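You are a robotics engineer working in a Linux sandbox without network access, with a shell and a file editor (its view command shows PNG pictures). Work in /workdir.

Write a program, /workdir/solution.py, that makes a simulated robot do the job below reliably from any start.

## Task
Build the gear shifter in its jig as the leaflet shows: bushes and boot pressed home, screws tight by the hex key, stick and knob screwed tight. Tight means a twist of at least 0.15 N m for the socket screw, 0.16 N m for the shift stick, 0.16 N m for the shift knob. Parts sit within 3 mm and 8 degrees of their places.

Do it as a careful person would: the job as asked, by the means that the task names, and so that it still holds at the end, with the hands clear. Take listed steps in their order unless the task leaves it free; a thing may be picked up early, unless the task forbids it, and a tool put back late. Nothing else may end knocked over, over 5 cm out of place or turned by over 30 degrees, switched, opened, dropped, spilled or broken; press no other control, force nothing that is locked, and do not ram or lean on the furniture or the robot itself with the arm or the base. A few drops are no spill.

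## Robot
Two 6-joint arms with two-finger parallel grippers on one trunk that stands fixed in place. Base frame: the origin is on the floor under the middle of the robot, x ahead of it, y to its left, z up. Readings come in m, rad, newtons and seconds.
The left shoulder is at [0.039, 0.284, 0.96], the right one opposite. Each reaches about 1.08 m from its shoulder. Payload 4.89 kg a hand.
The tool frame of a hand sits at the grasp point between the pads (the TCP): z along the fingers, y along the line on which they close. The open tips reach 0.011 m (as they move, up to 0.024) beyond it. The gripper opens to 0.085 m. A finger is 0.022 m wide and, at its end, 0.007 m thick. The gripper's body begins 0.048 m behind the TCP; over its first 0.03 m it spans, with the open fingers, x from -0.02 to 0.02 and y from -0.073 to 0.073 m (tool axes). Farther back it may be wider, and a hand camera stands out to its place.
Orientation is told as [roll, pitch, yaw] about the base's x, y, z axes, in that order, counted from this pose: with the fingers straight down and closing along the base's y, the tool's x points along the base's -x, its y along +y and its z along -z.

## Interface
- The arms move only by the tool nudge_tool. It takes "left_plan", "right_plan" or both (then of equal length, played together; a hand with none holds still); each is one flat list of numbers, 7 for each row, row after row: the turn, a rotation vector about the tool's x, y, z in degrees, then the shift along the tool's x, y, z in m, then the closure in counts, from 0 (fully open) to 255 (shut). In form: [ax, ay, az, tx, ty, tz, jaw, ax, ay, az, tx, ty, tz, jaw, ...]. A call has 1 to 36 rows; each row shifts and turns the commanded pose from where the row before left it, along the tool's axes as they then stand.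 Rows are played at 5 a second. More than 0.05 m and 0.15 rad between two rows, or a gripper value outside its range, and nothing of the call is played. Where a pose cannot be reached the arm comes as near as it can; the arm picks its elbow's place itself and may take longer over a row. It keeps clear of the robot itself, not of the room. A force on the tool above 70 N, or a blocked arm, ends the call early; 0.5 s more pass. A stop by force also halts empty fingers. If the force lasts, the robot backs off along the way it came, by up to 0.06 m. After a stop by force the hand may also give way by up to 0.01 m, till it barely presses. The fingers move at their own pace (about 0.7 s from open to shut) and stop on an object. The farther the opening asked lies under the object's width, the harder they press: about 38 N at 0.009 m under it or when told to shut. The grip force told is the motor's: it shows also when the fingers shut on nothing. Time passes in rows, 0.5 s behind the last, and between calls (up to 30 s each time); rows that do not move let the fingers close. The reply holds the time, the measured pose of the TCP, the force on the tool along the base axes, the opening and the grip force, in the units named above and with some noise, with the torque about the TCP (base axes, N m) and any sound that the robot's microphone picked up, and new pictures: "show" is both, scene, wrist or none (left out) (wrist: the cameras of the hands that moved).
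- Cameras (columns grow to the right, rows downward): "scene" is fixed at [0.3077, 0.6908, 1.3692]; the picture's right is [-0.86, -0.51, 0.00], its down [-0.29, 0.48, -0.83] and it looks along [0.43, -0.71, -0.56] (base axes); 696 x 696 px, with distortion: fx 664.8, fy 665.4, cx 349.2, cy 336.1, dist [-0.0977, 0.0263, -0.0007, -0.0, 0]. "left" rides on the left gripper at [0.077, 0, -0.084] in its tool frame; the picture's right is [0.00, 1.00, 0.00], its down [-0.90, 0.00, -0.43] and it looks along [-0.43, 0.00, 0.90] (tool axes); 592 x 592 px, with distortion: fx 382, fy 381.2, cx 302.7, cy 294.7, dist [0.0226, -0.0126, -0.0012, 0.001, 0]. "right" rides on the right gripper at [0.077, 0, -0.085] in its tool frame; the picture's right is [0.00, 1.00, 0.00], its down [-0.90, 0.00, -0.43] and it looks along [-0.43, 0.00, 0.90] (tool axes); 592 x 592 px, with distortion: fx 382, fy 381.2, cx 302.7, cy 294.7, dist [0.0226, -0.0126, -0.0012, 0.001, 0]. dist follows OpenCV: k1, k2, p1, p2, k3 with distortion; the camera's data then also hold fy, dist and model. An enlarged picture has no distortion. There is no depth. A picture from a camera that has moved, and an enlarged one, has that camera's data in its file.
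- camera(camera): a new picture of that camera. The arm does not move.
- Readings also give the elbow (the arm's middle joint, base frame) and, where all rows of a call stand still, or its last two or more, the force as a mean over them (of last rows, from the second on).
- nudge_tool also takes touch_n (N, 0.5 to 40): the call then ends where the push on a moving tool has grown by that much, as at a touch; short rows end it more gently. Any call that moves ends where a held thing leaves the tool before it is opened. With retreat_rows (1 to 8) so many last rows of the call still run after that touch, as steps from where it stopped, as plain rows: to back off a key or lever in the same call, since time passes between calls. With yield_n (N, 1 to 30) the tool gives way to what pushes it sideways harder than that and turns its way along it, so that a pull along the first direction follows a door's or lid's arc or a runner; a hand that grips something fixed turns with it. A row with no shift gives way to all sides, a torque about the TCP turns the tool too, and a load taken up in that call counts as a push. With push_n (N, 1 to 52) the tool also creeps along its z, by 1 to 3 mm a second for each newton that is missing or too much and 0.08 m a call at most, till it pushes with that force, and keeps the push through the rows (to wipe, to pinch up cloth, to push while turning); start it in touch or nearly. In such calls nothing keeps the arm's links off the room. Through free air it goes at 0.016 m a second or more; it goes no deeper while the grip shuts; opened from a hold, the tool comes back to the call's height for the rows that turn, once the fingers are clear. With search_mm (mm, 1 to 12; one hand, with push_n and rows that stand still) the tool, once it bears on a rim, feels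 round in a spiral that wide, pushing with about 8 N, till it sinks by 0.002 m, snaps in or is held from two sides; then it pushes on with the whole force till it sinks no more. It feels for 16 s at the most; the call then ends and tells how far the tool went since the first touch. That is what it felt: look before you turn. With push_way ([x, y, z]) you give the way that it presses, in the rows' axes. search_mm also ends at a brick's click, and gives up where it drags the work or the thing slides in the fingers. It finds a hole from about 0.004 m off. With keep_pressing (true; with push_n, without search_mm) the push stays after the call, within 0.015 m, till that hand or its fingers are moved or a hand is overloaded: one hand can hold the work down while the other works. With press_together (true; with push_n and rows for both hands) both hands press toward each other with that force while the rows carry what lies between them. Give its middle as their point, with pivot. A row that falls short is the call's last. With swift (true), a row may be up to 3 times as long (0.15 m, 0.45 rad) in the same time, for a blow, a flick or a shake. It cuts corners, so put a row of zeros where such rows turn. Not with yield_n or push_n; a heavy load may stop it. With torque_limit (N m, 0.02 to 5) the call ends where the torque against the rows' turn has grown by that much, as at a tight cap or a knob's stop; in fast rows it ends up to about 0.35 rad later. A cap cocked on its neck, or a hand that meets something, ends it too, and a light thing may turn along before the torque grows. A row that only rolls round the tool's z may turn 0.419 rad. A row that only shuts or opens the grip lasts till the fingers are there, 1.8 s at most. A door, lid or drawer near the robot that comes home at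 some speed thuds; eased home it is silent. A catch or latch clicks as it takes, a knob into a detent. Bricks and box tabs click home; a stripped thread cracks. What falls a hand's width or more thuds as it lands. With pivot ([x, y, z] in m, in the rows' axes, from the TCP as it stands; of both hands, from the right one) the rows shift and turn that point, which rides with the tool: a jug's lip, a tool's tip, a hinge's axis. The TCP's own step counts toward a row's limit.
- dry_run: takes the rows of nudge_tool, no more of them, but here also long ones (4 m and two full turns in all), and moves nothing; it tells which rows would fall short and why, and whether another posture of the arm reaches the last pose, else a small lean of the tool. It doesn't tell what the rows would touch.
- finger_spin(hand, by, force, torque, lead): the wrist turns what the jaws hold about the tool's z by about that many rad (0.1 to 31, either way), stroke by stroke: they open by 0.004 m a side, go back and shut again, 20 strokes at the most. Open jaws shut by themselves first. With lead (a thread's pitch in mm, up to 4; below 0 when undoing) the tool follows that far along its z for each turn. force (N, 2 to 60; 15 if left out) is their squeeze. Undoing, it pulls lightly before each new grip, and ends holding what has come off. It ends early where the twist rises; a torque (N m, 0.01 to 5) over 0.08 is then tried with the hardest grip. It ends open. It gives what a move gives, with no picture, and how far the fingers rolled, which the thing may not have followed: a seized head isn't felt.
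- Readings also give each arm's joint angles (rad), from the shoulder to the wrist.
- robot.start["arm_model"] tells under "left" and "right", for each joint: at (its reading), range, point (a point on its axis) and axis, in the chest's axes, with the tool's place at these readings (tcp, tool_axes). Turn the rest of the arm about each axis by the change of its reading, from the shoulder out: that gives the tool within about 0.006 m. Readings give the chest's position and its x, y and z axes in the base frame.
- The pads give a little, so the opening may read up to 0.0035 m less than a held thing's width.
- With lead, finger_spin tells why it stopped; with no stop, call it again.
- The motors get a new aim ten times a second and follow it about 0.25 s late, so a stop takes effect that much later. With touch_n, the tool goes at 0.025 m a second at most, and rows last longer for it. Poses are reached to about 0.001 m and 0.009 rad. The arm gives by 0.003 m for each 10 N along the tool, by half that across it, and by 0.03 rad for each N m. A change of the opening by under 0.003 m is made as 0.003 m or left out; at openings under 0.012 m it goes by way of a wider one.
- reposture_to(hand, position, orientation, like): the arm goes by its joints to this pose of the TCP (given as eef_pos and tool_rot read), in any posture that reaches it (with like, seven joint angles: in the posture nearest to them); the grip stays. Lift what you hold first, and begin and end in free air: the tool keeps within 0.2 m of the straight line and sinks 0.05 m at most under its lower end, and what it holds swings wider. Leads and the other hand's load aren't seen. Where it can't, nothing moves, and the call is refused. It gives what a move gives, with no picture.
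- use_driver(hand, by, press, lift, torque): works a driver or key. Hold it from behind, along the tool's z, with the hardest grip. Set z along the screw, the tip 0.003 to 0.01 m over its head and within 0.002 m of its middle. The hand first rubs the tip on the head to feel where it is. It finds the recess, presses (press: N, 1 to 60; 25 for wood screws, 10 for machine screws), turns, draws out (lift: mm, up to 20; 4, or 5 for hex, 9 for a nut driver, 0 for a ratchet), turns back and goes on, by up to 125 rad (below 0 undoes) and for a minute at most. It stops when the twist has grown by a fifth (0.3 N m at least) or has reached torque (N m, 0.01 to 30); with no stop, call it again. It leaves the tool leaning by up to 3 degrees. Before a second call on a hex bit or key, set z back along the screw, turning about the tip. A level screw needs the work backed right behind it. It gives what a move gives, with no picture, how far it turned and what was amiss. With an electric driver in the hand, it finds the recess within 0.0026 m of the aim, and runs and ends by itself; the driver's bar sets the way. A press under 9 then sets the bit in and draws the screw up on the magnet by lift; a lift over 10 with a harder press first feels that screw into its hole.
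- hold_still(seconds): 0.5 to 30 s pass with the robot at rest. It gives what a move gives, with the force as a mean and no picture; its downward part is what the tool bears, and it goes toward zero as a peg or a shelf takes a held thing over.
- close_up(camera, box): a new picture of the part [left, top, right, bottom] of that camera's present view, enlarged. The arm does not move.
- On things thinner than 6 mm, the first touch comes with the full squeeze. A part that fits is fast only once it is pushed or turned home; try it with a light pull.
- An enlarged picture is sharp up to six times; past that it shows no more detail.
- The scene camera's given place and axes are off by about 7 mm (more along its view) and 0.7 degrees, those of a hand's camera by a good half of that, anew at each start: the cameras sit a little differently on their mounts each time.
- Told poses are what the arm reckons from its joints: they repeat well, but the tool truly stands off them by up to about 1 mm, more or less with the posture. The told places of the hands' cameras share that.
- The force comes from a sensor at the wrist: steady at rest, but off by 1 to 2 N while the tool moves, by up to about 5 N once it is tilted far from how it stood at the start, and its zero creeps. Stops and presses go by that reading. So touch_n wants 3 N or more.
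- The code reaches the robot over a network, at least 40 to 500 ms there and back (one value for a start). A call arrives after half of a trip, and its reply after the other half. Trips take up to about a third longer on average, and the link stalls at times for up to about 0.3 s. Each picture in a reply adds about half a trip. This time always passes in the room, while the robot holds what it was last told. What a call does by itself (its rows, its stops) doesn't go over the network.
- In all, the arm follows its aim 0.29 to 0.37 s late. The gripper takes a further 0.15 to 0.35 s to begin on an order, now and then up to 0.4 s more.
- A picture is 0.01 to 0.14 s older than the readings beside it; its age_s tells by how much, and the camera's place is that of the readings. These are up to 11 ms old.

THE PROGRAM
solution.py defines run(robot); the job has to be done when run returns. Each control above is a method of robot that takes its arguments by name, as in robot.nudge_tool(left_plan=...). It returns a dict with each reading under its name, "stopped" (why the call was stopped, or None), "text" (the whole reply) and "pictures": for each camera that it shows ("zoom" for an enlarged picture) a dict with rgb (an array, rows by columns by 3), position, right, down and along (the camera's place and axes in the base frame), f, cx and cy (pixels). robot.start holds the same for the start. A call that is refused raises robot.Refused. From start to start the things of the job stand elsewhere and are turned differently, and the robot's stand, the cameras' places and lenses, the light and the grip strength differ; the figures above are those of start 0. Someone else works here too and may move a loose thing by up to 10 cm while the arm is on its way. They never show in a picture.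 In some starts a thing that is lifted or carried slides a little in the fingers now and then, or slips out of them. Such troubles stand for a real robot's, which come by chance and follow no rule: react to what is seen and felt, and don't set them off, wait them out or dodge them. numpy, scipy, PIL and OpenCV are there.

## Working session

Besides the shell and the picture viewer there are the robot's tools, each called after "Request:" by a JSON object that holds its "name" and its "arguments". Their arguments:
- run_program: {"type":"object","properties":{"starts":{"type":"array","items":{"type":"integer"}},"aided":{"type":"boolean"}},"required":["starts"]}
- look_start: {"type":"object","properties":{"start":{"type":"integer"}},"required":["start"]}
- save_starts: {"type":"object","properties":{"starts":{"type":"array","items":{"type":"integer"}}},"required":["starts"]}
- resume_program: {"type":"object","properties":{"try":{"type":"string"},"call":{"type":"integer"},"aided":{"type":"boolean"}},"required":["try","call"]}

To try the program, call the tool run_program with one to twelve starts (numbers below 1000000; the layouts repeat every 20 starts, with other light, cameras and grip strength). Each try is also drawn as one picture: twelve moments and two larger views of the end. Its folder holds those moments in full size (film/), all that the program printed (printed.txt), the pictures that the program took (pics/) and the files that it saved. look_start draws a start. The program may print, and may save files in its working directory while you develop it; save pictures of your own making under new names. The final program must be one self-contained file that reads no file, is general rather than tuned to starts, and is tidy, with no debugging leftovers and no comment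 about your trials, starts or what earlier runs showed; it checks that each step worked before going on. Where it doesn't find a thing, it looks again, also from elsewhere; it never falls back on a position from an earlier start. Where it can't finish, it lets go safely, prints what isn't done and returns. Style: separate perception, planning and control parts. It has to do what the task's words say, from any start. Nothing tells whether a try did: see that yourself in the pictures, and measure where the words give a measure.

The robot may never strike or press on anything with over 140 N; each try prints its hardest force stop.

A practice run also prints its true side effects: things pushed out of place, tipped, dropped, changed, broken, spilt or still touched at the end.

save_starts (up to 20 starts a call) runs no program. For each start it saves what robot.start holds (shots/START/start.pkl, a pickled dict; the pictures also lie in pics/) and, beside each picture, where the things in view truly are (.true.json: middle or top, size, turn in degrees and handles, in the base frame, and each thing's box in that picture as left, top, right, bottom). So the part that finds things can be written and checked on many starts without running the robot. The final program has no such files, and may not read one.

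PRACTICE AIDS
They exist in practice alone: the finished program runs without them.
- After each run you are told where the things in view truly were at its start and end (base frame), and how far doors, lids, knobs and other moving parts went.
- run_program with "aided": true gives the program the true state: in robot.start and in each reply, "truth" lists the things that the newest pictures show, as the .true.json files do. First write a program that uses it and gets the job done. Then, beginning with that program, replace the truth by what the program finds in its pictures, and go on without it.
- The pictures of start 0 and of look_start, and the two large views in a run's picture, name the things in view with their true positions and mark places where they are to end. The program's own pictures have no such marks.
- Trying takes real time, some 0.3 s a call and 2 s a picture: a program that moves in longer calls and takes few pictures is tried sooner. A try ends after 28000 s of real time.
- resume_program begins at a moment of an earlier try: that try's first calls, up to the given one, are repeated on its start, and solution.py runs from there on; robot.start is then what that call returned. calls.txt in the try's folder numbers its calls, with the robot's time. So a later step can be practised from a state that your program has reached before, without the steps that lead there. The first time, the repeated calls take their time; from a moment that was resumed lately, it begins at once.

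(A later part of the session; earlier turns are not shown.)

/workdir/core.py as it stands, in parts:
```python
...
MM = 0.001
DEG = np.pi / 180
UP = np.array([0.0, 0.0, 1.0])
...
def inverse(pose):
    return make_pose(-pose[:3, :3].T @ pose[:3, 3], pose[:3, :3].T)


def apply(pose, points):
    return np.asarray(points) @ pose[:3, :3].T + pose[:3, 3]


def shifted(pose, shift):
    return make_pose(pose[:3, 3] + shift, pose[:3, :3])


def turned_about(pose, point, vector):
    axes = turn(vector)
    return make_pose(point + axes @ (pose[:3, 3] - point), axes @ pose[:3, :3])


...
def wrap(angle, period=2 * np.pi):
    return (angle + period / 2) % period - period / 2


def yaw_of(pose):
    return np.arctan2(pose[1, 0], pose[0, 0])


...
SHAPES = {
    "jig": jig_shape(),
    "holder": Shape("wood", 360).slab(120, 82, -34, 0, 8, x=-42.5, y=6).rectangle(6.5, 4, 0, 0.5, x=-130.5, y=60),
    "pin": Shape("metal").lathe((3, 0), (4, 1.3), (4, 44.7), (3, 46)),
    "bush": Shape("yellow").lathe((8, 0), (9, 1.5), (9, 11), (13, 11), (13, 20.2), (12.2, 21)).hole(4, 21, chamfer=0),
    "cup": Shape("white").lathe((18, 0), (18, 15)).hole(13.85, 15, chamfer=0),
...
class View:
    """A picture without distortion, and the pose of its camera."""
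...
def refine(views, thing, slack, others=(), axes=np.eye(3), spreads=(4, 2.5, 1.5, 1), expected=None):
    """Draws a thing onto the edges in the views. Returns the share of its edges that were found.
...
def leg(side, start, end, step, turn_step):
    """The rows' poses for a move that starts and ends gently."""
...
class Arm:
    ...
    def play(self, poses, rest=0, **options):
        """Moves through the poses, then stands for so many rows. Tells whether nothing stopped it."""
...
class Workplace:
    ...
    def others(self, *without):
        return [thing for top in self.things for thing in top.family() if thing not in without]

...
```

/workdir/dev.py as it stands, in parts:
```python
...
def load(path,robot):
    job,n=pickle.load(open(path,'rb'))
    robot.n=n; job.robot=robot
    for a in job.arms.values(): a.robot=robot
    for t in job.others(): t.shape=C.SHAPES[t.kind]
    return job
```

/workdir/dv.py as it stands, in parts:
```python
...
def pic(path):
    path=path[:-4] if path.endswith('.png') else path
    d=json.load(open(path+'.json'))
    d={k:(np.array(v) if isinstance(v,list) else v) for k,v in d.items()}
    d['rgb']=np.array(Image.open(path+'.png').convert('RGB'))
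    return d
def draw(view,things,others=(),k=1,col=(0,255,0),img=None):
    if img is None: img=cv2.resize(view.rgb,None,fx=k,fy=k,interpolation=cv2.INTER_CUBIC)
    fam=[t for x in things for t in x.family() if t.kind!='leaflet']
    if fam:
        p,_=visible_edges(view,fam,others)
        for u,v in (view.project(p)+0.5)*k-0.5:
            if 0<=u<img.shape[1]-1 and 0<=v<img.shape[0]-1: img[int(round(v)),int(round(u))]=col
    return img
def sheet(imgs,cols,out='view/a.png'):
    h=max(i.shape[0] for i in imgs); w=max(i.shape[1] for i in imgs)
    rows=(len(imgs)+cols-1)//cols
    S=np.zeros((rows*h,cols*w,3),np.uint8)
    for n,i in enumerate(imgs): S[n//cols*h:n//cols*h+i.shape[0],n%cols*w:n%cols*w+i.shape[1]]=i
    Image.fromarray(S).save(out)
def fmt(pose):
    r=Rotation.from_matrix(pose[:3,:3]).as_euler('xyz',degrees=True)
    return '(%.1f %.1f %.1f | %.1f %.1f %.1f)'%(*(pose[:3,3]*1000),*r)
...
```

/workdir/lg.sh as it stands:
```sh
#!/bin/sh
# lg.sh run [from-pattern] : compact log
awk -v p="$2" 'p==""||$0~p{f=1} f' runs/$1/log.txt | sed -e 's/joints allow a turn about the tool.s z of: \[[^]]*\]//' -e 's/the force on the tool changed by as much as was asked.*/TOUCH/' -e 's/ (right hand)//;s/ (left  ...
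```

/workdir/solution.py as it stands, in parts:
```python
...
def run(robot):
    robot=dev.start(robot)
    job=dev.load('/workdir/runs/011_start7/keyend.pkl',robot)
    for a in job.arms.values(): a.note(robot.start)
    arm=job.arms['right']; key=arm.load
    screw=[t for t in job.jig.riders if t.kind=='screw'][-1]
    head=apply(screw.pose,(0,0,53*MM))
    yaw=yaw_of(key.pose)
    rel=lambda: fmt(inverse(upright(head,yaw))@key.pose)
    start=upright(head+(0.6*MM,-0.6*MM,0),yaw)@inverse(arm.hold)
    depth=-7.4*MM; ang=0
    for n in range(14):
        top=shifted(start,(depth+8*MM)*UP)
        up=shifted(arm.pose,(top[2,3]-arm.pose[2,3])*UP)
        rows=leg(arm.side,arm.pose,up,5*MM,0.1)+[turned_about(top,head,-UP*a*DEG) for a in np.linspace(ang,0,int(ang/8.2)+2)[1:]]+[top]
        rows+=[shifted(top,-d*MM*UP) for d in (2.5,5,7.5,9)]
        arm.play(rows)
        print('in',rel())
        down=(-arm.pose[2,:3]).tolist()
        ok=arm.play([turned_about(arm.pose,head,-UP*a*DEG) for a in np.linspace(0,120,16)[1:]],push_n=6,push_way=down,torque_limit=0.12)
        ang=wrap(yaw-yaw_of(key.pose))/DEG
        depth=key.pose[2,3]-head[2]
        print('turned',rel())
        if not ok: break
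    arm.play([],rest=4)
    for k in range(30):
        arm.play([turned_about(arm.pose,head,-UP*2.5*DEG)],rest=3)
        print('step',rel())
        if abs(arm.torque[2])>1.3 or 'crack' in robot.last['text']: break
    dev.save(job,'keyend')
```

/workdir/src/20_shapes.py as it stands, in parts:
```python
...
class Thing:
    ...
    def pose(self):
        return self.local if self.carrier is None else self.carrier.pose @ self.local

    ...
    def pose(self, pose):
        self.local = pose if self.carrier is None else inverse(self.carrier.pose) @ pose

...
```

```bash
cd /workdir && ./lg.sh 012_start7 | paste - - | cut -c1-260
```

```text
 #250 t545.3 R 8r j255 -> [847.9 25.8 972.8] [-0.1 -16. 90.4] F[1.1 0.5 9.8] T[-0.14 0.07 0.02] o18.0 g32 	in (0.9 0.9 -2.8 | 0.0 0.0 0.0)
 #251 t549.4 R 15r j255 {'push_n': 6, way, 'torque_limit': 0.12} -> [845.1 26.9 972.3] [0.3 -16. -29.5] F[0. -0.8 6.9] T[-0.03 -0.02 0.01] o18.0 g32 	turned (-0.5 -0.9 -3.3 | -0.3 0.1 -119.8)
 #252 t555.0 R 23r j255 -> [847.3 26. 972.5] [0.5 -16. 90. ] F[0.2 1. 7.4] T[-0.1 0.12 0.01] o18.0 g32 	in (0.7 -1.2 -3.1 | -0.6 0.0 -0.3)
 #253 t559.1 R 15r j255 {'push_n': 6, way, 'torque_limit': 0.12} -> [846.7 27.2 971.9] [0.2 -15.8 -29.7] F[-0.5 -0.6 5.3] T[-0.07 0.09 -0.01] o18.0 g32 	turned (-0.9 0.2 -3.7 | -0.3 -0.0 -120.0)
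 #254 t564.7 R 23r j255 -> [847.6 26.2 972. ] [-0.1 -16.2 90.1] F[0.4 0.6 6.4] T[-0.05 0.15 0.02] o18.0 g32 	in (-0.0 0.6 -3.6 | 0.0 0.2 -0.3)
 #255 t568.7 R 15r j255 {'push_n': 6, way, 'torque_limit': 0.12} -> [846.3 26.1 971.6] [0.1 -16.2 -29.7] F[-0.5 0.6 5.8] T[0.01 0.09 -0.02] o18.0 g31 	turned (0.9 0.6 -4.0 | -0.2 0.4 -120.0)
 #256 t574.4 R 23r j255 -> [847.5 26. 971.6] [0.3 -15.6 90. ] F[-0.5 0.9 6.2] T[-0.05 0.22 0.01] o18.0 g32 	in (1.7 -0.5 -4.0 | -0.3 -0.4 -0.3)
 #257 t578.4 R 15r j255 {'push_n': 6, way, 'torque_limit': 0.12} -> [845.9 26.4 971.2] [0.4 -15.7 -29.8] F[-0.8 -0.3 6.1] T[-0.07 0.04 -0.02] o18.0 g32 	turned (-0.6 -0.6 -4.4 | -0.4 -0.1 -120.0)
 #258 t584.1 R 23r j255 -> [847.5 26.4 971.2] [0. -15.9 90.2] F[0.7 0.6 6.9] T[-0.05 0.11 0.03] o18.0 g32 	in (0.5 0.2 -4.4 | -0.1 -0.0 -0.2)
 #259 t588.1 R 15r j255 {'push_n': 6, way, 'torque_limit': 0.12} -> [845.9 26.2 971.1] [0.1 -16.1 -29.9] F[0.2 -0.7 6. ] T[-0.07 -0.06 0. ] o18.0 g32 	turned (0.7 -0.1 -4.5 | -0.2 0.3 -120.2)
 #260 t593.8 R 23r j255 -> [847.4 26.1 971. ] [0.1 -16. 90.3] F[0.3 0.9 7. ] T[-0.11 0.13 0.03] o18.0 g32 	in (0.6 -0.2 -4.6 | -0.2 0.0 -0.0)
 #261 t598.3 R 15r j255 {'push_n': 6, way, 'torque_limit': 0.12} -> [847.3 27.2 971.1] [0.1 -15.7 -29.4] F[-1. -1. 6.2] T[-0.05 0.04 0.01] o18.0 g32 	turned (-0.8 0.5 -4.5 | -0.2 -0.1 -119.7)
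 #262 t603.9 R 23r j255 -> [846.8 26.1 971.1] [-0.1 -15.9 90.1] F[0.1 0.9 6.8] T[-0.1 0.11 0.04] o18.0 g32 	in (0.8 -0.2 -4.5 | 0.0 -0.0 -0.3)
 #263 t608.4 R 15r j255 {'push_n': 6, way, 'torque_limit': 0.12} -> [846.6 27.1 971.1] [-0.1 -15.9 -29.6] F[-0.6 0.3 5.7] T[-0.11 0.07 -0.03] o18.0 g32 	turned (-0.0 -0.2 -4.5 | 0.1 0.0 -120.0)
 #264 t614.0 R 23r j255 -> [846.7 26.6 971.1] [0. -16.2 90. ] F[0.2 0.7 9.2] T[-0.1 0.12 0.02] o18.0 g32 	in (-0.4 -0.6 -4.5 | -0.1 0.2 -0.4)
 #265 t618.9 R 15r j255 {'push_n': 6, way, 'torque_limit': 0.12} -> [847.7 26.2 971.2] [-0.2 -16.3 -29.6] F[-0.2 -0.5 5.6] T[-0.07 0.09 -0.01] o18.0 g32 	turned (1.6 1.7 -4.4 | 0.2 0.4 -120.1)
 #266 t624.5 R 23r j255 -> [846.8 26.2 971.2] [-0.2 -16. 90.3] F[0.2 0.3 9. ] T[-0.03 0.15 0.03] o18.0 g32 	in (0.5 -0.1 -4.4 | 0.1 0.0 -0.1)
 #267 t628.5 R 15r j255 {'push_n': 6, way, 'torque_limit': 0.12} -> [846.4 27.2 971.1] [-0.2 -15.8 -29.4] F[-0.4 -0.6 6. ] T[-0.07 0.08 -0.01] o18.0 g32 	turned (-0.1 -0.5 -4.5 | 0.1 -0.0 -119.8)
 #268 t634.2 R 23r j255 -> [847.5 26.6 971.2] [0.2 -16.1 90.1] F[-0.5 1.9 8.2] T[0.05 0.24 0.01] o18.0 g32 	in (-0.2 -0.3 -4.4 | -0.3 0.1 -0.2)
 #269 t639.0 R 15r j255 {'push_n': 6, way, 'torque_limit': 0.12} -> [845.9 26.5 971.2] [0.1 -16.4 -29.9] F[-0.1 -0.5 5.5] T[-0.01 -0.03 0.02] o18.0 g32 	turned (0.8 0.5 -4.4 | -0.2 0.5 -120.2)
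 #270 t644.8 R 23r j255 -> [847.2 26. 971. ] [0.1 -16.2 90.4] F[0. 0.8 7.6] T[-0.06 0.13 0.02] o18.0 g32 	in (0.2 -0.4 -4.6 | -0.2 0.2 0.1)
 #271 t649.2 R 15r j255 {'push_n': 6, way, 'torque_limit': 0.12} -> [846.9 26.6 971.2] [-0.2 -16.3 -29.3] F[-0.8 -1. 5.2] T[-0.08 0.07 0.02] o18.0 g32 	turned (1.2 0.9 -4.4 | 0.2 0.4 -119.7)
 #272 t654.8 R 23r j255 -> [847.1 26.5 971.2] [0. -16.2 89.9] F[0.3 0.6 9. ] T[-0.08 0.1 0.03] o18.0 g32 	in (-0.3 -0.2 -4.4 | -0.1 0.2 -0.5)
 #273 t659.0 R 15r j255 {'push_n': 6, way, 'torque_limit': 0.12} -> [847.1 27.6 971.3] [-0.2 -16.4 -29.7] F[-0.8 -0.5 5.2] T[-0.11 0.05 -0.01] o18.0 g32 	turned (0.4 1.3 -4.3 | 0.2 0.5 -120.1)
 #274 t664.6 R 23r j255 -> [846.7 26. 971.4] [-0.3 -16.2 90.3] F[0.1 0.9 7.3] T[-0.13 0.12 0.02] o18.0 g32 	in (0.2 0.1 -4.2 | 0.2 0.2 -0.1)
 #275 t669.0 R 15r j255 {'push_n': 6, way, 'torque_limit': 0.12} -> [846.5 26.5 971.4] [-0.3 -16.1 -29.7] F[-0.4 0. 7.1] T[-0.19 0. -0.04] o18.0 g32 	turned (1.3 -0.0 -4.2 | 0.3 0.3 -120.1)
 #276 t674.7 R 23r j255 -> [847.1 26.1 971.4] [-0.1 -16.3 90.2] F[0.1 0.3 8.8] T[-0.02 0.11 0.01] o18.0 g32 	in (-0.1 -0.0 -4.2 | -0.0 0.3 -0.2)
 #277 t679.1 R 15r j255 {'push_n': 6, way, 'torque_limit': 0.12} -> [847.2 27.4 971.6] [-0.3 -16.3 -29.5] F[-0.5 -0.6 5.9] T[-0.08 0.07 0. ] o18.0 g32 	turned (0.6 1.2 -4.0 | 0.2 0.5 -120.0)
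 #278 t680.9 R 4r j255 -> [847.2 27.4 971.6] [-0.3 -16.3 -29.6] F[-0.3 -0.4 5.5] T[-0.06 0.02 -0.01] o18.0 g32 	 #279 t682.8 R 4r j255 -> [847. 27.1 971.6] [-0.2 -16.4 -32.2] F[-0.7 -0.5 4.8] T[-0.06 0.02 -0.01] o18.0 g32 
step (0.9 1.2 -4.0 | 0.2 0.5 -122.6)	 #280 t684.6 R 4r j255 -> [847. 27.1 971.6] [-0.2 -16.4 -34.5] F[-0.4 -0.5 5.7] T[-0.07 0.05 -0.01] o18.0 g32 
step (0.8 1.2 -4.0 | 0.1 0.5 -124.9)	 #281 t686.4 R 4r j255 -> [847.2 27.2 971.6] [-0.3 -16.3 -36.9] F[-0.6 -0.4 6.1] T[-0.09 0.04 -0.01] o18.0 g32 
step (0.9 1.1 -4.0 | 0.2 0.5 -127.3)	 #282 t688.3 R 4r j255 -> [847. 27.1 971.6] [-0.2 -16.4 -39.6] F[-1.2 -0.9 5. ] T[-0.02 -0.04 0.02] o18.0 g32 
step (0.9 1.1 -4.0 | 0.1 0.5 -130.0)	 #283 t690.4 R 4r j255 -> [846.6 27.4 971.4] [-0.3 -16.4 -42. ] F[-0.3 -0.7 6.1] T[-0.08 -0.08 0.01] o18.0 g32 
step (1.0 0.6 -4.2 | 0.2 0.6 -132.4)	 #284 t692.2 R 4r j255 -> [846.5 27.6 971.4] [-0.3 -16.3 -44.5] F[-0.6 -0.9 5.5] T[0.02 -0.08 0.04] o18.0 g32 
step (0.5 0.2 -4.2 | 0.2 0.4 -134.9)	 #285 t694.0 R 4r j255 -> [845.8 27.2 971.4] [-0.2 -16.5 -47.1] F[0.5 -0.4 5.8] T[-0.13 0.09 -0.04] o18.0 g32 
step (1.2 0.0 -4.2 | 0.1 0.7 -137.5)	 #286 t695.9 R 4r j255 -> [845.4 27.3 971.4] [0. -16.6 -47.6] F[0.2 -0.5 5.3] T[-0.1 -0.03 0.01] o18.0 g31 
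step (1.0 0.1 -4.2 | -0.1 0.8 -138.0)	 #287 t697.7 R 4r j255 -> [844.7 26.9 971.4] [0.3 -16.6 -50.2] F[0.1 -0.5 7.1] T[0.03 -0.14 0.02] o18.0 g32 
step (1.0 -0.1 -4.2 | -0.3 0.8 -140.5)	 #288 t699.6 R 4r j255 -> [844.6 26.9 971.4] [0.3 -16.6 -50.2] F[0.1 -0.2 7. ] T[-0.03 -0.13 0.02] o18.0 g32 
step (1.0 -0.2 -4.2 | -0.3 0.8 -140.5)	 #289 t701.6 R 4r j255 -> [843.5 25.8 971.6] [0.8 -16.4 -52.9] F[0.8 -0.1 7.6] T[0. -0.12 -0.03] o18.0 g32 
step (1.0 -0.7 -3.9 | -0.8 0.6 -143.0)	 #290 t703.5 R 4r j255 -> [843.5 25.8 971.6] [0.8 -16.4 -52.9] F[0.6 0.1 7.6] T[-0.03 -0.13 -0.03] o18.0 g32 
step (1.0 -0.7 -3.9 | -0.8 0.6 -143.0)	 #291 t705.3 R 4r j255 -> [842.2 25.3 971.2] [1.2 -16.7 -55.1] F[1. 0.7 8.5] T[0.02 -0.19 -0.01] o18.0 g32 
step (1.7 -0.8 -4.3 | -1.2 0.8 -145.2)	 #292 t707.1 R 4r j255 -> [842.2 25.1 971.2] [1.1 -16.6 -55.1] F[0.5 0.6 8.6] T[0.03 -0.11 -0.02] o18.0 g32 
step (1.9 -1.1 -4.3 | -1.1 0.8 -145.2)	 #293 t708.9 R 4r j255 -> [841.1 24.4 971.3] [1.6 -16.5 -57.9] F[1.3 -0.1 8.1] T[0.04 -0.22 -0.01] o18.0 g32 
step (1.9 -1.4 -4.2 | -1.6 0.7 -147.9)	 #294 t710.8 R 4r j255 -> [840.9 24.3 971.3] [1.5 -16.5 -57.9] F[0.9 -0.2 8.1] T[0.02 -0.21 0.01] o18.0 g31 
step (2.1 -1.8 -4.2 | -1.5 0.7 -147.8)	 #295 t712.6 R 4r j255 -> [839.4 23.8 971.4] [1.9 -16.6 -60.2] F[0.9 0.2 10. ] T[0.09 -0.2 -0.01] o18.0 g32 
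step (2.6 -2.3 -4.1 | -1.9 0.8 -150.1)	 #296 t714.4 R 4r j255 -> [839.3 23.7 971.4] [1.9 -16.6 -60.2] F[1. 0.2 10.1] T[0.08 -0.16 -0.01] o18.0 g32 
step (2.7 -2.4 -4.1 | -1.9 0.8 -150.1)	 #297 t716.3 R 4r j255 -> [837.7 23.6 971.4] [2.3 -16.7 -62.8] F[0.7 0.5 10. ] T[0.09 -0.22 0.01] o18.0 g32 
step (2.8 -3.0 -4.0 | -2.3 0.9 -152.5)	 #298 t718.2 R 4r j255 -> [837.5 23.5 971.4] [2.3 -16.7 -62.8] F[0.3 0.3 10.3] T[0.09 -0.2 0.02] o18.0 g32 
step (2.9 -3.2 -4.0 | -2.3 0.9 -152.5)	 #299 t720.0 R 4r j255 -> [836.1 22.5 970.9] [2.8 -16.5 -65.2] F[1. -0.5 11.2] T[0.09 -0.19 -0.01] o18.0 g31 
step (3.1 -3.7 -4.5 | -2.8 0.7 -154.8)	 #300 t721.9 R 4r j255 -> [835.8 22.3 970.9] [2.7 -16.5 -65.2] F[0.7 -0.5 11.1] T[0.08 -0.19 -0.01] o18.0 g32 
step (3.4 -4.2 -4.5 | -2.7 0.7 -154.8)	 #301 t723.7 R 4r j255 -> [834.5 22.2 971. ] [3. -16.5 -67.7] F[0.8 0.6 11.7] T[0.21 -0.2 0. ] o18.0 g32 
step (3.5 -4.9 -4.4 | -3.0 0.7 -157.3)	 #302 t725.5 R 4r j255 -> [834.3 22. 971. ] [2.9 -16.5 -67.7] F[0.6 0.3 11.7] T[0.21 -0.17 0.01] o18.0 g32 
step (3.8 -5.2 -4.4 | -2.9 0.7 -157.3)	 #303 t727.4 R 4r j255 -> [832.7 21.1 971.1] [3.3 -16.3 -70.4] F[0.3 0.1 13.1] T[0.05 -0.27 0.01] o18.0 g32 
step (4.3 -6.0 -4.2 | -3.3 0.5 -159.9)	 #304 t729.2 R 4r j255 -> [832.5 20.9 971.1] [3.3 -16.3 -70.4] F[0.2 0. 13.3] T[0.04 -0.26 0.02] o18.0 g32 
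step (4.5 -6.2 -4.2 | -3.3 0.5 -159.9)	 #305 t731.0 R 4r j255 -> [830. 20.8 963. ] [2.9 -16.5 -72.4] F[-0.5 0.4 -2.5] T[-0.15 -0.09 0.01] o17.5 g32 
step (5.6 -9.5 -12.4 | -2.8 0.7 -162.0)	 #306 t732.8 R 4r j255 -> [830.4 20.2 962.5] [2.8 -16.6 -72.4] F[-0.5 0.1 1.6] T[-0.09 -0.12 0.04] o18.0 g32 
step (6.5 -9.2 -12.9 | -2.8 0.8 -162.0)	 #307 t734.7 R 4r j255 -> [828.7 20.3 962.8] [3.3 -16.6 -75.2] F[0.7 0.3 3.4] T[0.01 -0.18 0.01] o18.0 g32 
step (6.5 -9.7 -12.5 | -3.3 0.8 -164.7)	 #308 t736.6 R 4r j255 -> [828.5 20.2 962.8] [3.3 -16.6 -75.2] F[0.5 0.2 3.5] T[0. -0.14 0. ] o18.0 g32 
step (6.6 -9.9 -12.5 | -3.3 0.8 -164.7)	== saved keyend at call 308 cpu 1
```

```bash
cd /workdir
cat > t8.py <<'EOF'
from dv import *
np.set_printoptions(precision=2,suppress=True)
job,n=pickle.load(open('runs/011_start7/looked.pkl','rb'))
for t in job.others(): t.shape=SHAPES[t.kind]
R,L=job.arms['right'],job.arms['left']
key=R.load
print(fmt(key.pose))
vr=View(pic('runs/011_start7/pics/235_zoom'),R.correction,'right',0.018)
vl=[View(pic('runs/011_start7/pics/'+f),L.correction,'left',0.085) for f in ('238_zoom','241_zoom')]
fs=sorted(glob.glob('runs/011_start7/pics/*left.png')); print(fs)
vf=[View(pic(f),L.correction,'left',0.085) for f in fs[-2:]]
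screw=[t for t in job.jig.riders if t.kind=='screw'][-1]
jp=job.jig.pose; kp=key.pose
ims=[]
for v,f in zip(vl,vf):
    job.jig.pose=jp
    s=refine([v,f],job.jig,(2,2,2,.05,.05,.05),job.others(),spreads=(8,4,2.5,1.5,1))
    d=job.jig.pose[:3,3]-jp[:3,3]; print('jig',s,d*1000)
    v.told=shifted(v.told,-d); f.told=shifted(f.told,-d)
job.jig.pose=jp
print('screw',refine(vl,screw,(1,1,2,.1,.1,.1),job.others(),spreads=(14,8,4,2.5,1.5,1)),fmt(inverse(jp)@screw.pose))
print('key',refine(vl,key,(2,2,2,.1,.1,.1),job.others(),spreads=(20,14,8,4,2.5,1.5,1)),fmt(key.pose))
ims=[draw(v,[key,screw],job.others()) for v in vl+[vr]+vf[:1]]
sheet([cv2.resize(i,(740,740),interpolation=cv2.INTER_NEAREST) for i in ims],2)
EOF
python3 t8.py
```

```text
(847.1 37.9 848.5 | 0.2 -0.2 -89.5)
['runs/011_start7/pics/237_left.png', 'runs/011_start7/pics/240_left.png']
jig 0.633478230565502 [-0.43  1.57  0.94]
jig 0.6277437389833695 [-0.56  0.61  0.46]
screw 0.6112189608144301 (31.1 17.2 -1.7 | -0.0 -0.1 0.0)
key 0.7091562852262855 (847.3 37.8 848.9 | 0.2 -0.3 -89.5)
```

View /workdir/view/a.png

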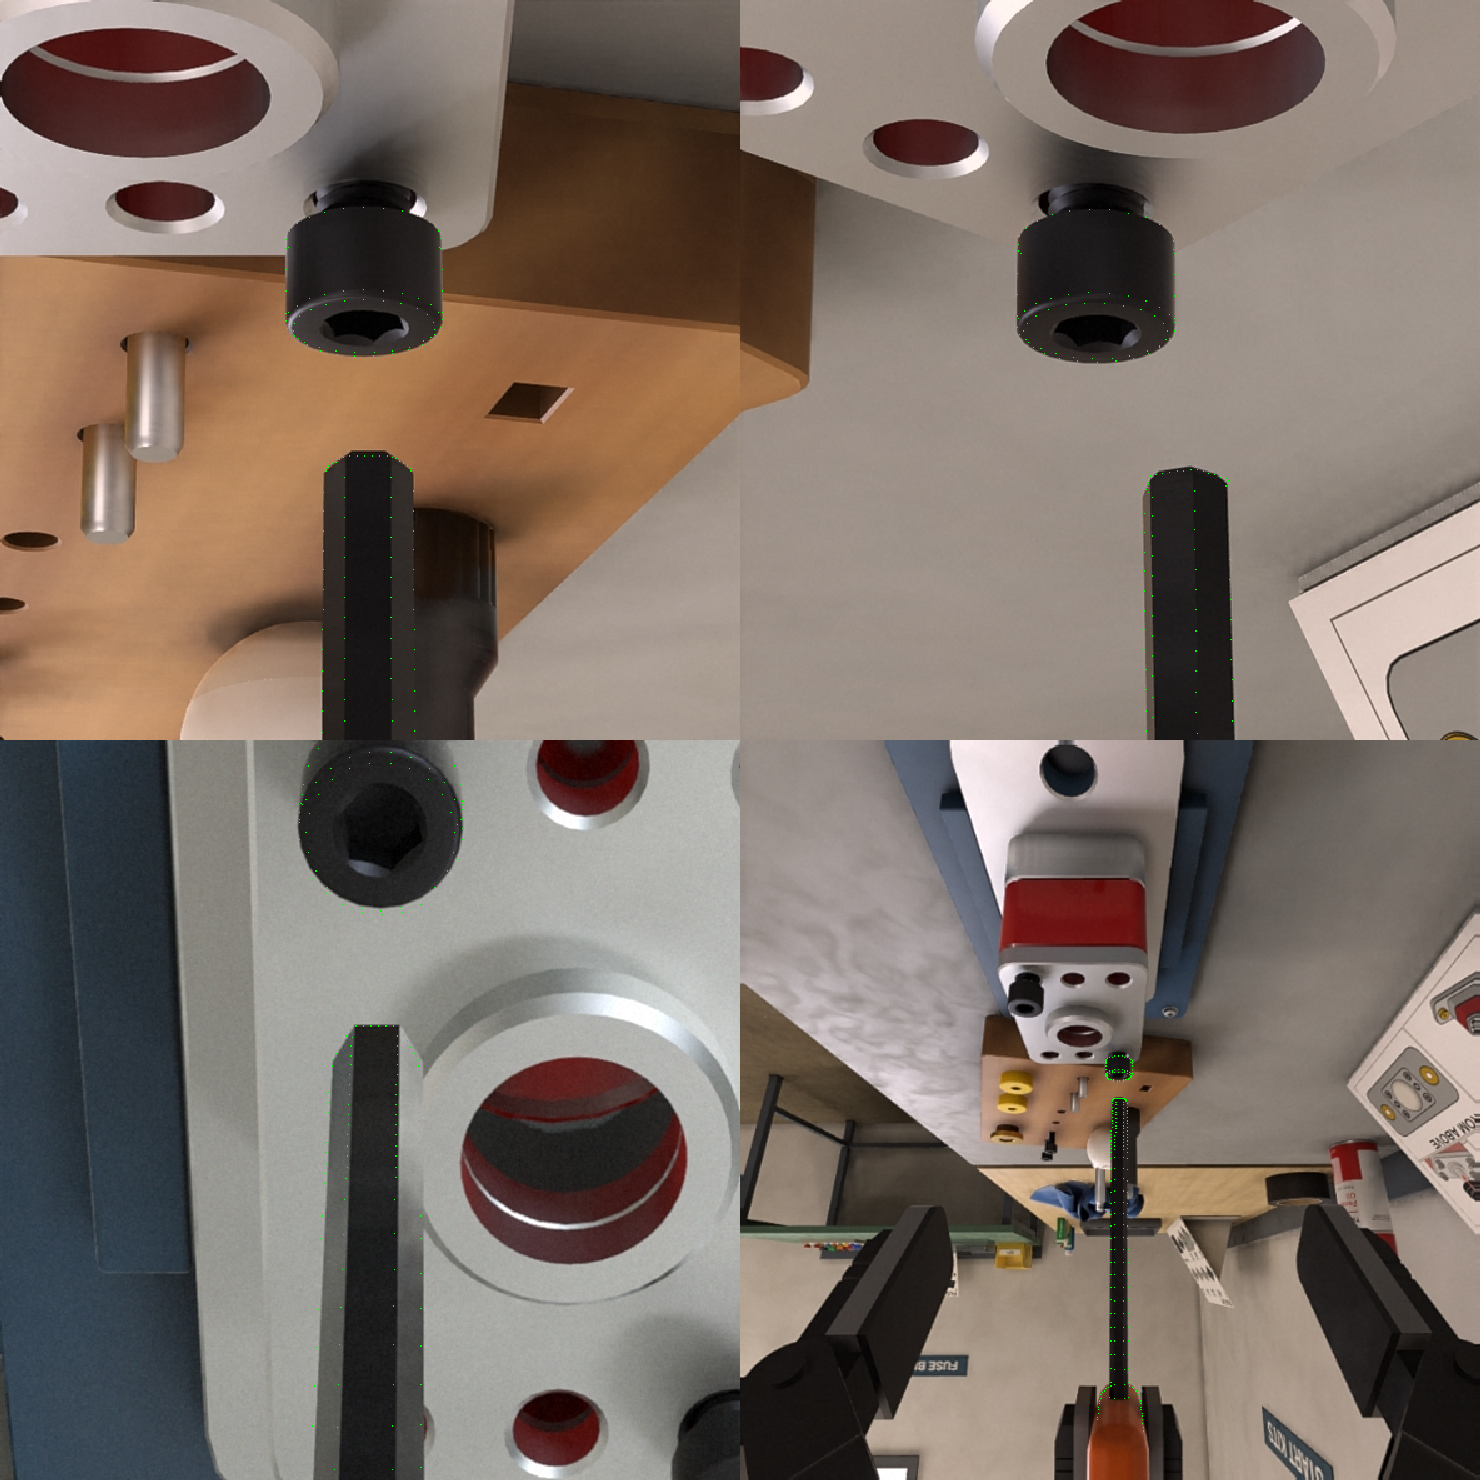

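```bash
cd /workdir && python3 - <<'EOF'
s=open('solution.py').read()
s=s.replace("head=apply(screw.pose,(0,0,53*MM))","head=apply(screw.pose,(0,0,53*MM))+(0.3*MM,0.4*MM,0)")
s=s.replace("head+(0.6*MM,-0.6*MM,0)","head+(0.2*MM,0.6*MM,0)")
s=s.replace("""    arm.play([],rest=4)
    for k in range(30):
        arm.play([turned_about(arm.pose,head,-UP*2.5*DEG)],rest=3)
        print('step',rel())
        if abs(arm.torque[2])>1.3 or 'crack' in robot.last['text']: break
""","""    arm.play([],rest=4)
    for k in range(40):
        if wrap(yaw-yaw_of(key.pose))>115*DEG:
            top=shifted(start,(depth+8*MM)*UP)
            up=shifted(arm.pose,(top[2,3]-arm.pose[2,3])*UP)
            ang=wrap(yaw-yaw_of(key.pose))/DEG
            arm.play([turned_about(arm.pose,head,UP*(2+abs(arm.torque[2])*4)*DEG)],rest=2)
            ang=wrap(yaw-yaw_of(key.pose))/DEG
            up=shifted(arm.pose,(top[2,3]-arm.pose[2,3])*UP)
            rows=leg(arm.side,arm.pose,up,5*MM,0.1)+[turned_about(top,head,-UP*a*DEG) for a in np.linspace(ang,ang-120,16)[1:]]
            rows+=[shifted(rows[-1],-d*MM*UP) for d in (0,2.5,5,7.5,9)]
            arm.play(rows); print('re',rel())
        arm.play([turned_about(arm.pose,head,-UP*(2 if k<12 else 4)*DEG)],rest=3)
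        print('step',rel())
        if abs(arm.torque[2])>1.5 or 'crack' in robot.last['text']: break
""")
open('solution.py','w').write(s)
EOF
```

```text
(no output)
```

Request:
{"name": "resume_program", "arguments": {"try": "011_start7", "call": 249, "aided": true}}

```text
start 7: the program ran to its end; ended at 679 s after 55 calls; force stops 0; side effects: sh key is still touched; picture: runs/013_start7/film.png
truly, at the start (base frame, m): dowel pin middle [0.819, -0.112, 0.767], turned -105.0 degrees; dowel pin middle [0.81, -0.146, 0.767], turned -105.0 degrees; white pivot cup middle [0.772, 0.35, 0.748], turned -65.0 degrees; blue pivot cap middle [0.844, 0.4, 0.747], turned 58.0 degrees; ball lever middle [0.823, -0.405, 0.79], turned 11.0 degrees; brass thrust ring middle [0.729, -0.243, 0.785], turned -105.0 degrees; red collar middle [0.725, 0.229, 0.756], turned 75.0 degrees; retainer plate middle [0.904, 0.279, 0.747], turned 28.0 degrees; yellow mount bush middle [0.766, -0.108, 0.773], turned -105.0 degrees; yellow mount bush middle [0.753, -0.157, 0.773], turned -105.0 degrees; socket screw middle [0.793, -0.193, 0.77], turned -105.0 degrees; socket screw middle [0.784, -0.227, 0.77], turned -105.0 degrees; socket screw middle [0.774, -0.261, 0.77], turned -105.0 degrees; socket screw middle [0.765, -0.295, 0.77], turned -105.0 degrees; dust boot middle [0.927, 0.173, 0.752], turned -94.0 degrees; shift stick middle [0.856, -0.19, 0.816], turned -105.0 degrees
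truly, at the end (base frame, m): dowel pin middle [0.819, -0.112, 0.767], turned -105.0 degrees; dowel pin middle [0.81, -0.146, 0.767], turned -105.0 degrees; ball lever middle [0.823, -0.405, 0.79], turned 11.0 degrees; brass thrust ring middle [0.729, -0.243, 0.785], turned -105.0 degrees; red collar middle [0.83, 0.059, 0.798], turned 89.0 degrees; retainer plate middle [0.831, 0.059, 0.821], turned -91.0 degrees; yellow mount bush middle [0.766, -0.108, 0.773], turned -105.0 degrees; yellow mount bush middle [0.753, -0.157, 0.773], turned -105.0 degrees; socket screw middle [0.813, 0.092, 0.808], turned 144.0 degrees; socket screw middle [0.847, 0.028, 0.803], turned -179.0 degrees; socket screw middle [0.774, -0.261, 0.77], turned -105.0 degrees; socket screw middle [0.765, -0.295, 0.77], turned -105.0 degrees; dust boot middle [0.927, 0.173, 0.752], turned -94.0 degrees; shift stick middle [0.856, -0.19, 0.816], turned -105.0 degrees; shift knob middle [0.838, -0.247, 0.795], turned -105.0 degrees; orange hex key middle [0.845, 0.024, 0.9], turned -88.0 degrees
```

```bash
cd /workdir; ./lg.sh 013_start7 | sed -e "s/{'push_n.*}//" | tr '\n' ' ' | sed -e 's/ #/\n#/g' | cut -c1-260
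```

```text
#250 t545.3 R 8r j255 -> [847.9 27.6 968.1] [0. -16.1 90.3] F[1.1 0.8 1.2] T[-0.09 -0.08 0.01] o18.0 g32  in (-0.8 0.3 -7.5 | -0.1 0.1 -0.1) 
#251 t549.4 R 15r j255  -> [846.8 26.8 967.7] [0. -16.1 -29.6] F[-0.8 -0.2 6.3] T[-0.06 -0.04 0. ] o18.0 g32  turned (0.7 0.4 -7.9 | -0.1 0.3 -120.0) 
#252 t555.1 R 23r j255 -> [847.2 27.3 967.5] [-0.1 -16. 90.5] F[1.4 0.4 6.5] T[-0.05 0.1 0.04] o18.0 g32  in (-0.2 -0.1 -8.1 | 0.0 0.0 0.1) 
#253 t559.1 R 15r j255  -> [846.9 27.5 967.1] [-0.2 -15.8 -29.5] F[0.4 -0.9 4.2] T[-0.06 -0.12 0.01] o18.0 g32  turned (0.0 -0.3 -8.5 | 0.1 -0.0 -119.9) 
#254 t564.8 R 23r j255 -> [847.1 26.9 967.1] [0. -16. 90.2] F[0.9 -0.4 7.4] T[-0.28 -0.01 0.02] o18.0 g32  in (0.2 -0.5 -8.5 | -0.1 0.0 -0.2) 
#255 t568.8 R 15r j255  -> [846.5 28.4 966.8] [0. -16. -29.7] F[-0.2 -1.6 5.3] T[-0.26 -0.04 -0.01] o18.0 g32  turned (-1.0 -0.2 -8.8 | -0.1 0.1 -120.0) 
#256 t574.5 R 23r j255 -> [846.6 27.6 971.6] [-0.2 -16.4 90.3] F[-0.4 0.1 16. ] T[-0.03 0.08 -0.01] o18.0 g32  in (-1.6 -0.6 -4.0 | 0.1 0.5 -0.1) 
#257 t578.5 R 15r j255  -> [847.4 28.9 970.2] [-0.7 -16.1 -29.4] F[-0.5 -0.4 3. ] T[-0.06 0.02 0.01] o18.0 g32  turned (0.1 0.2 -5.4 | 0.6 0.2 -119.9) 
#258 t584.1 R 23r j255 -> [846.6 27.6 970.1] [-0.2 -15.7 90.1] F[0.2 0.2 4.8] T[-0.14 0.14 0.02] o18.0 g32  in (0.2 -0.4 -5.5 | 0.2 -0.3 -0.4) 
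#259 t588.6 R 15r j255  -> [847.8 28.1 966.1] [-0.1 -16. -22.1] F[0.2 -0.8 1.1] T[-0.02 0. -0.03] o18.0 g32 stopped in row 15: the torque grew by the amount asked; the commanded pose is now turned (-0.5 1.0 -9.5 | 0.1 0.1 -112.5) 
#260 t590.4 R 4r j255 -> [848. 28.3 966.1] [-0.2 -15.9 -21.8] F[0.2 -0.7 -0.9] T[-0.04 0.01 -0.02] o18.0 g32  
#261 t592.3 R 4r j255 -> [848. 28.3 966.1] [-0.3 -15.9 -23.5] F[0.2 -0.4 -0.9] T[0.03 -0.01 0. ] o18.0 g32  step (-0.4 0.9 -9.5 | 0.2 0.1 -113.9) 
#262 t594.2 R 4r j255 -> [848.1 28.3 966.1] [-0.3 -15.9 -25.6] F[-0.3 -0.4 -1.1] T[0. -0.01 0.03] o18.0 g32  step (-0.4 1.0 -9.5 | 0.2 0.1 -116.1) 
#263 t595.8 R 3r j255 -> [848. 28.3 966.1] [-0.3 -15.9 -23.8] F[0.5 -0.1 -0.9] T[0.03 0.04 -0.02] o18.0 g31  
#264 t601.4 R 23r j255 -> [847.2 27.5 966.3] [0.2 -15.9 96.1] F[0.4 1. 0.9] T[-0.14 0.13 0.04] o18.0 g32  re (-0.1 -0.9 -9.3 | -0.3 -0.0 5.8) 
#265 t603.4 R 4r j255 -> [847.1 27.4 966.3] [0.1 -16. 94.4] F[0.7 1. 2.6] T[-0.07 0.06 0.07] o18.0 g32  step (-0.2 -0.8 -9.3 | -0.2 0.0 4.1) 
#266 t605.2 R 4r j255 -> [847. 27.2 966.3] [0.1 -16.1 92.4] F[0.7 0.8 3.1] T[-0.07 0.05 0.07] o18.0 g32  step (-0.3 -0.7 -9.3 | -0.1 0.1 2.1) 
#267 t607.0 R 4r j255 -> [847. 27.6 966.3] [0. -15.9 90.5] F[0.7 0. 2.7] T[-0.18 0.06 0.12] o18.0 g32  step (-0.3 -0.6 -9.3 | -0.1 -0.0 0.1) 
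#268 t608.9 R 4r j255 -> [847.4 27.4 966.3] [0.2 -16. 88.5] F[0.2 0.5 3.7] T[-0.07 0.2 0.1 ] o18.0 g32  step (-0.3 -0.6 -9.3 | -0.2 0.0 -1.8) 
#269 t610.7 R 4r j255 -> [847.2 27.3 966.3] [0.1 -16.1 86.5] F[0.7 -0.1 2.2] T[-0.07 0.07 0.13] o18.0 g31  step (-0.5 -0.6 -9.3 | -0.2 0.1 -3.8) 
#270 t612.5 R 4r j255 -> [847.1 27.3 966.3] [0. -16.1 84.4] F[0.6 -0.6 3.7] T[-0.02 0.03 0.07] o18.0 g32  step (-0.5 -0.4 -9.3 | -0.1 0.1 -6.0) 
#271 t614.4 R 4r j255 -> [847. 27.1 966.3] [0. -16.2 82.5] F[0.9 0. 3.7] T[-0.06 0.02 0.1 ] o18.0 g32  step (-0.6 -0.4 -9.3 | -0.1 0.3 -7.9) 
#272 t616.3 R 4r j255 -> [846.9 27.4 966.3] [-0.1 -16. 80.6] F[0.6 -0.5 2.8] T[-0.18 0.08 0.11] o18.0 g32  step (-0.3 -0.5 -9.3 | -0.0 0.0 -9.8) 
#273 t618.1 R 4r j255 -> [847.1 27.4 966.3] [0. -16.1 78.4] F[0.5 -0.1 2.9] T[-0.11 0.13 0.14] o18.0 g31  step (-0.6 -0.3 -9.3 | -0.1 0.1 -12.0) 
#274 t620.0 R 4r j255 -> [846.9 27.1 966.2] [-0.1 -16.2 76.6] F[0.4 0.1 3.5] T[-0.01 0. 0.11] o18.0 g32  step (-0.5 -0.2 -9.4 | 0.1 0.3 -13.8) 
#275 t621.8 R 4r j255 -> [846.9 27. 966.2] [0. -16.3 72.6] F[-0.2 -0.5 2.5] T[0.01 0. 0.13] o18.0 g32  step (-0.8 -0.3 -9.4 | -0.0 0.4 -17.8) 
#276 t623.6 R 4r j255 -> [846.9 27.2 966.2] [0.1 -16.2 68.7] F[-0.6 -0.9 3.7] T[-0.01 0.13 0.15] o18.0 g32  step (-0.8 -0.6 -9.4 | -0.2 0.3 -21.6) 
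#277 t625.4 R 4r j255 -> [846.7 27.2 966.2] [0.1 -16.3 64.7] F[0.3 -1.1 3.3] T[0.02 0.02 0.23] o18.0 g32  step (-1.0 -0.6 -9.4 | -0.2 0.3 -25.6) 
#278 t627.3 R 4r j255 -> [846.9 27.1 966.2] [0.1 -16.3 61.1] F[-0.9 -1.5 2.7] T[-0.01 0.04 0.27] o18.0 g32  step (-0.9 -0.1 -9.4 | -0.1 0.4 -29.3) 
#279 t629.1 R 4r j255 -> [847. 27. 966.2] [0.2 -16.3 56.9] F[-0.8 -0.8 2.7] T[-0.06 0.15 0.29] o18.0 g31  step (-0.9 -0.4 -9.4 | -0.3 0.3 -33.4) 
#280 t631.0 R 4r j255 -> [847.2 27.1 966.2] [0.3 -16.2 53. ] F[-1.8 -1.4 3.2] T[-0.03 0.09 0.35] o18.0 g32  step (-1.0 -0.3 -9.4 | -0.3 0.3 -37.3) 
#281 t632.8 R 4r j255 -> [847.1 27.3 966.2] [0.1 -16.2 49.2] F[-2.2 -0.4 2.6] T[0.16 0.08 0.37] o18.0 g32  step (-0.9 0.0 -9.4 | -0.1 0.3 -41.1) 
#282 t634.6 R 4r j255 -> [846.9 27.1 966.2] [0.1 -16.2 44.9] F[-0.9 -1.5 1.9] T[0.01 -0.01 0.39] o18.4 g32  step (-0.7 -0.1 -9.4 | -0.1 0.3 -45.4) 
#283 t636.4 R 4r j255 -> [846.9 27.1 966. ] [0.2 -16.3 41.4] F[-2.5 -1.3 2.3] T[0.07 -0.04 0.41] o18.4 g32  step (-1.1 0.0 -9.6 | -0.2 0.4 -48.9) 
#284 t638.2 R 4r j255 -> [846.5 27.3 966. ] [0.1 -16.2 37.4] F[-2.4 -2.1 2.1] T[0.08 0.01 0.6 ] o18.4 g32  step (-0.9 -0.3 -9.6 | -0.1 0.3 -53.0) 
#285 t640.1 R 4r j255 -> [846.5 27.7 966. ] [-0.1 -16.1 33.6] F[-2.5 -3.3 2.9] T[0.1 -0.02 0.71] o18.7 g32  step (-0.6 -0.2 -9.6 | 0.1 0.2 -56.8) 
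#286 t641.9 R 4r j255 -> [846.4 27.3 966. ] [0.1 -16.2 29.5] F[-2.7 -2.8 2. ] T[0.09 0.05 0.7 ] o18.7 g32  step (-0.7 -0.2 -9.6 | -0.1 0.3 -60.8) 
#287 t643.8 R 4r j255 -> [846.7 27.3 966. ] [0.2 -16.1 25.7] F[-1.9 -2.1 2.8] T[-0.09 0.14 0.74] o18.7 g32  step (-0.9 -0.3 -9.6 | -0.2 0.2 -64.6) 
#288 t645.6 R 4r j255 -> [846.8 27.6 965.9] [0. -16.1 21.8] F[-2.2 -2.7 1.8] T[0.18 -0.03 0.78] o18.7 g32  step (-0.7 0.1 -9.7 | -0.0 0.2 -68.5) 
#289 t647.4 R 4r j255 -> [846.4 27.4 965.9] [0.1 -16.2 17.9] F[-3.3 -2.2 2.1] T[0.13 0.13 0.79] o19.2 g32  step (-0.8 -0.1 -9.7 | -0.1 0.3 -72.4) 
#290 t649.3 R 4r j255 -> [846.2 27.7 965.9] [0.2 -16.1 13.9] F[-2.3 -3.1 2.7] T[0.26 0.2 0.86] o19.6 g32  step (-1.1 -0.5 -9.7 | -0.2 0.2 -76.4) 
#291 t651.1 R 4r j255 -> [846. 27.7 965.9] [0.4 -16.1 9.8] F[-2.6 -3. 2.8] T[0.31 0.24 0.84] o19.9 g32  step (-1.6 -0.7 -9.7 | -0.4 0.2 -80.5) 
#292 t653.0 R 4r j255 -> [845.8 28.2 965.9] [0.3 -16.2 5.9] F[-2.9 -1.3 1.8] T[0.25 0.2 0.91] o20.8 g32  step (-1.8 -0.5 -9.7 | -0.3 0.3 -84.4) 
#293 t654.8 R 4r j255 -> [846. 28.9 965.9] [0.4 -16. 2.1] F[-2.5 -1.7 2. ] T[0.28 0.23 1.03] o21.6 g32  step (-2.7 -0.8 -9.7 | -0.4 0.1 -88.1) 
#294 t656.7 R 4r j255 -> [846.3 28.5 965.9] [0.8 -15.9 -1.6] F[-1.7 -0.8 2.3] T[0.49 0.27 1.18] o23.2 g32  step (-3.3 -0.6 -9.7 | -0.8 0.1 -91.8) 
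#295 t658.6 R 4r j255 -> [847.2 28.5 965.8] [0.8 -15.8 -5.5] F[-2.4 -0.9 0.2] T[0.54 0.32 1.22] o24.8 g32  step (-3.3 0.2 -9.8 | -0.8 -0.1 -95.6) 
#296 t660.4 R 4r j255 -> [847.5 28.4 965.8] [0.9 -16. -9.7] F[-1.3 -1.3 -1.5] T[0.57 0.29 1.29] o26.0 g32  step (-3.3 1.1 -9.7 | -0.9 0.1 -99.8) 
#297 t662.2 R 4r j255 -> [848. 28.9 965.7] [0.8 -15.9 -13.6] F[-0.8 -0.8 -1.8] T[0.55 0.21 1.25] o26.8 g32  step (-3.6 1.5 -9.9 | -0.8 0.0 -103.8) 
#298 t664.1 R 4r j255 -> [848.2 28.6 965.7] [0.8 -15.9 -17.5] F[-1.7 -1.3 -2. ] T[0.62 0.15 1.3 ] o26.8 g31  step (-3.2 2.0 -9.9 | -0.8 0.1 -107.6) 
#299 t665.9 R 4r j255 -> [848.4 28.2 965.7] [1.1 -15.8 -21.5] F[-1.2 -1.1 -1.4] T[0.56 0.21 1.32] o27.6 g31  step (-3.5 2.3 -9.8 | -1.1 -0.0 -111.6) 
#300 t667.7 R 4r j255 -> [848.2 28.5 965.7] [1.1 -16.1 -25.7] F[-1.7 -2.2 -1.5] T[0.58 0.01 1.34] o28.1 g31  step (-3.4 2.9 -9.8 | -1.1 0.3 -115.8) 
#301 t669.3 R 3r j255 -> [848.3 29.3 965.9] [0.9 -16.7 -19.3] F[-0.8 -2.1 -1.5] T[0.52 -0.28 0.81] o24.4 g32  
#302 t675.0 R 23r j255 -> [845.7 26.5 972.2] [0.4 -15.4 99.7] F[0. 1.1 12.1] T[-0.11 0.05 0.01] o18.0 g32  re (2.2 -2.7 -3.4 | -0.5 -0.6 9.4) 
#303 t676.9 R 4r j255 -> [845.8 26.9 972.1] [0.2 -15.5 95.8] F[-0.4 1.2 13.9] T[-0.18 0.15 0.02] o18.0 g32  step (1.4 -2.1 -3.5 | -0.2 -0.4 5.5) 
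#304 t678.7 R 4r j255 -> [846. 27. 972.2] [0.2 -15.5 91.7] F[0.7 0.4 11.6] T[-0.08 0.04 0.01] o18.0 g31  step (1.3 -2.0 -3.4 | -0.2 -0.4 1.4) == saved keyend at call 304 cpu 1 
```

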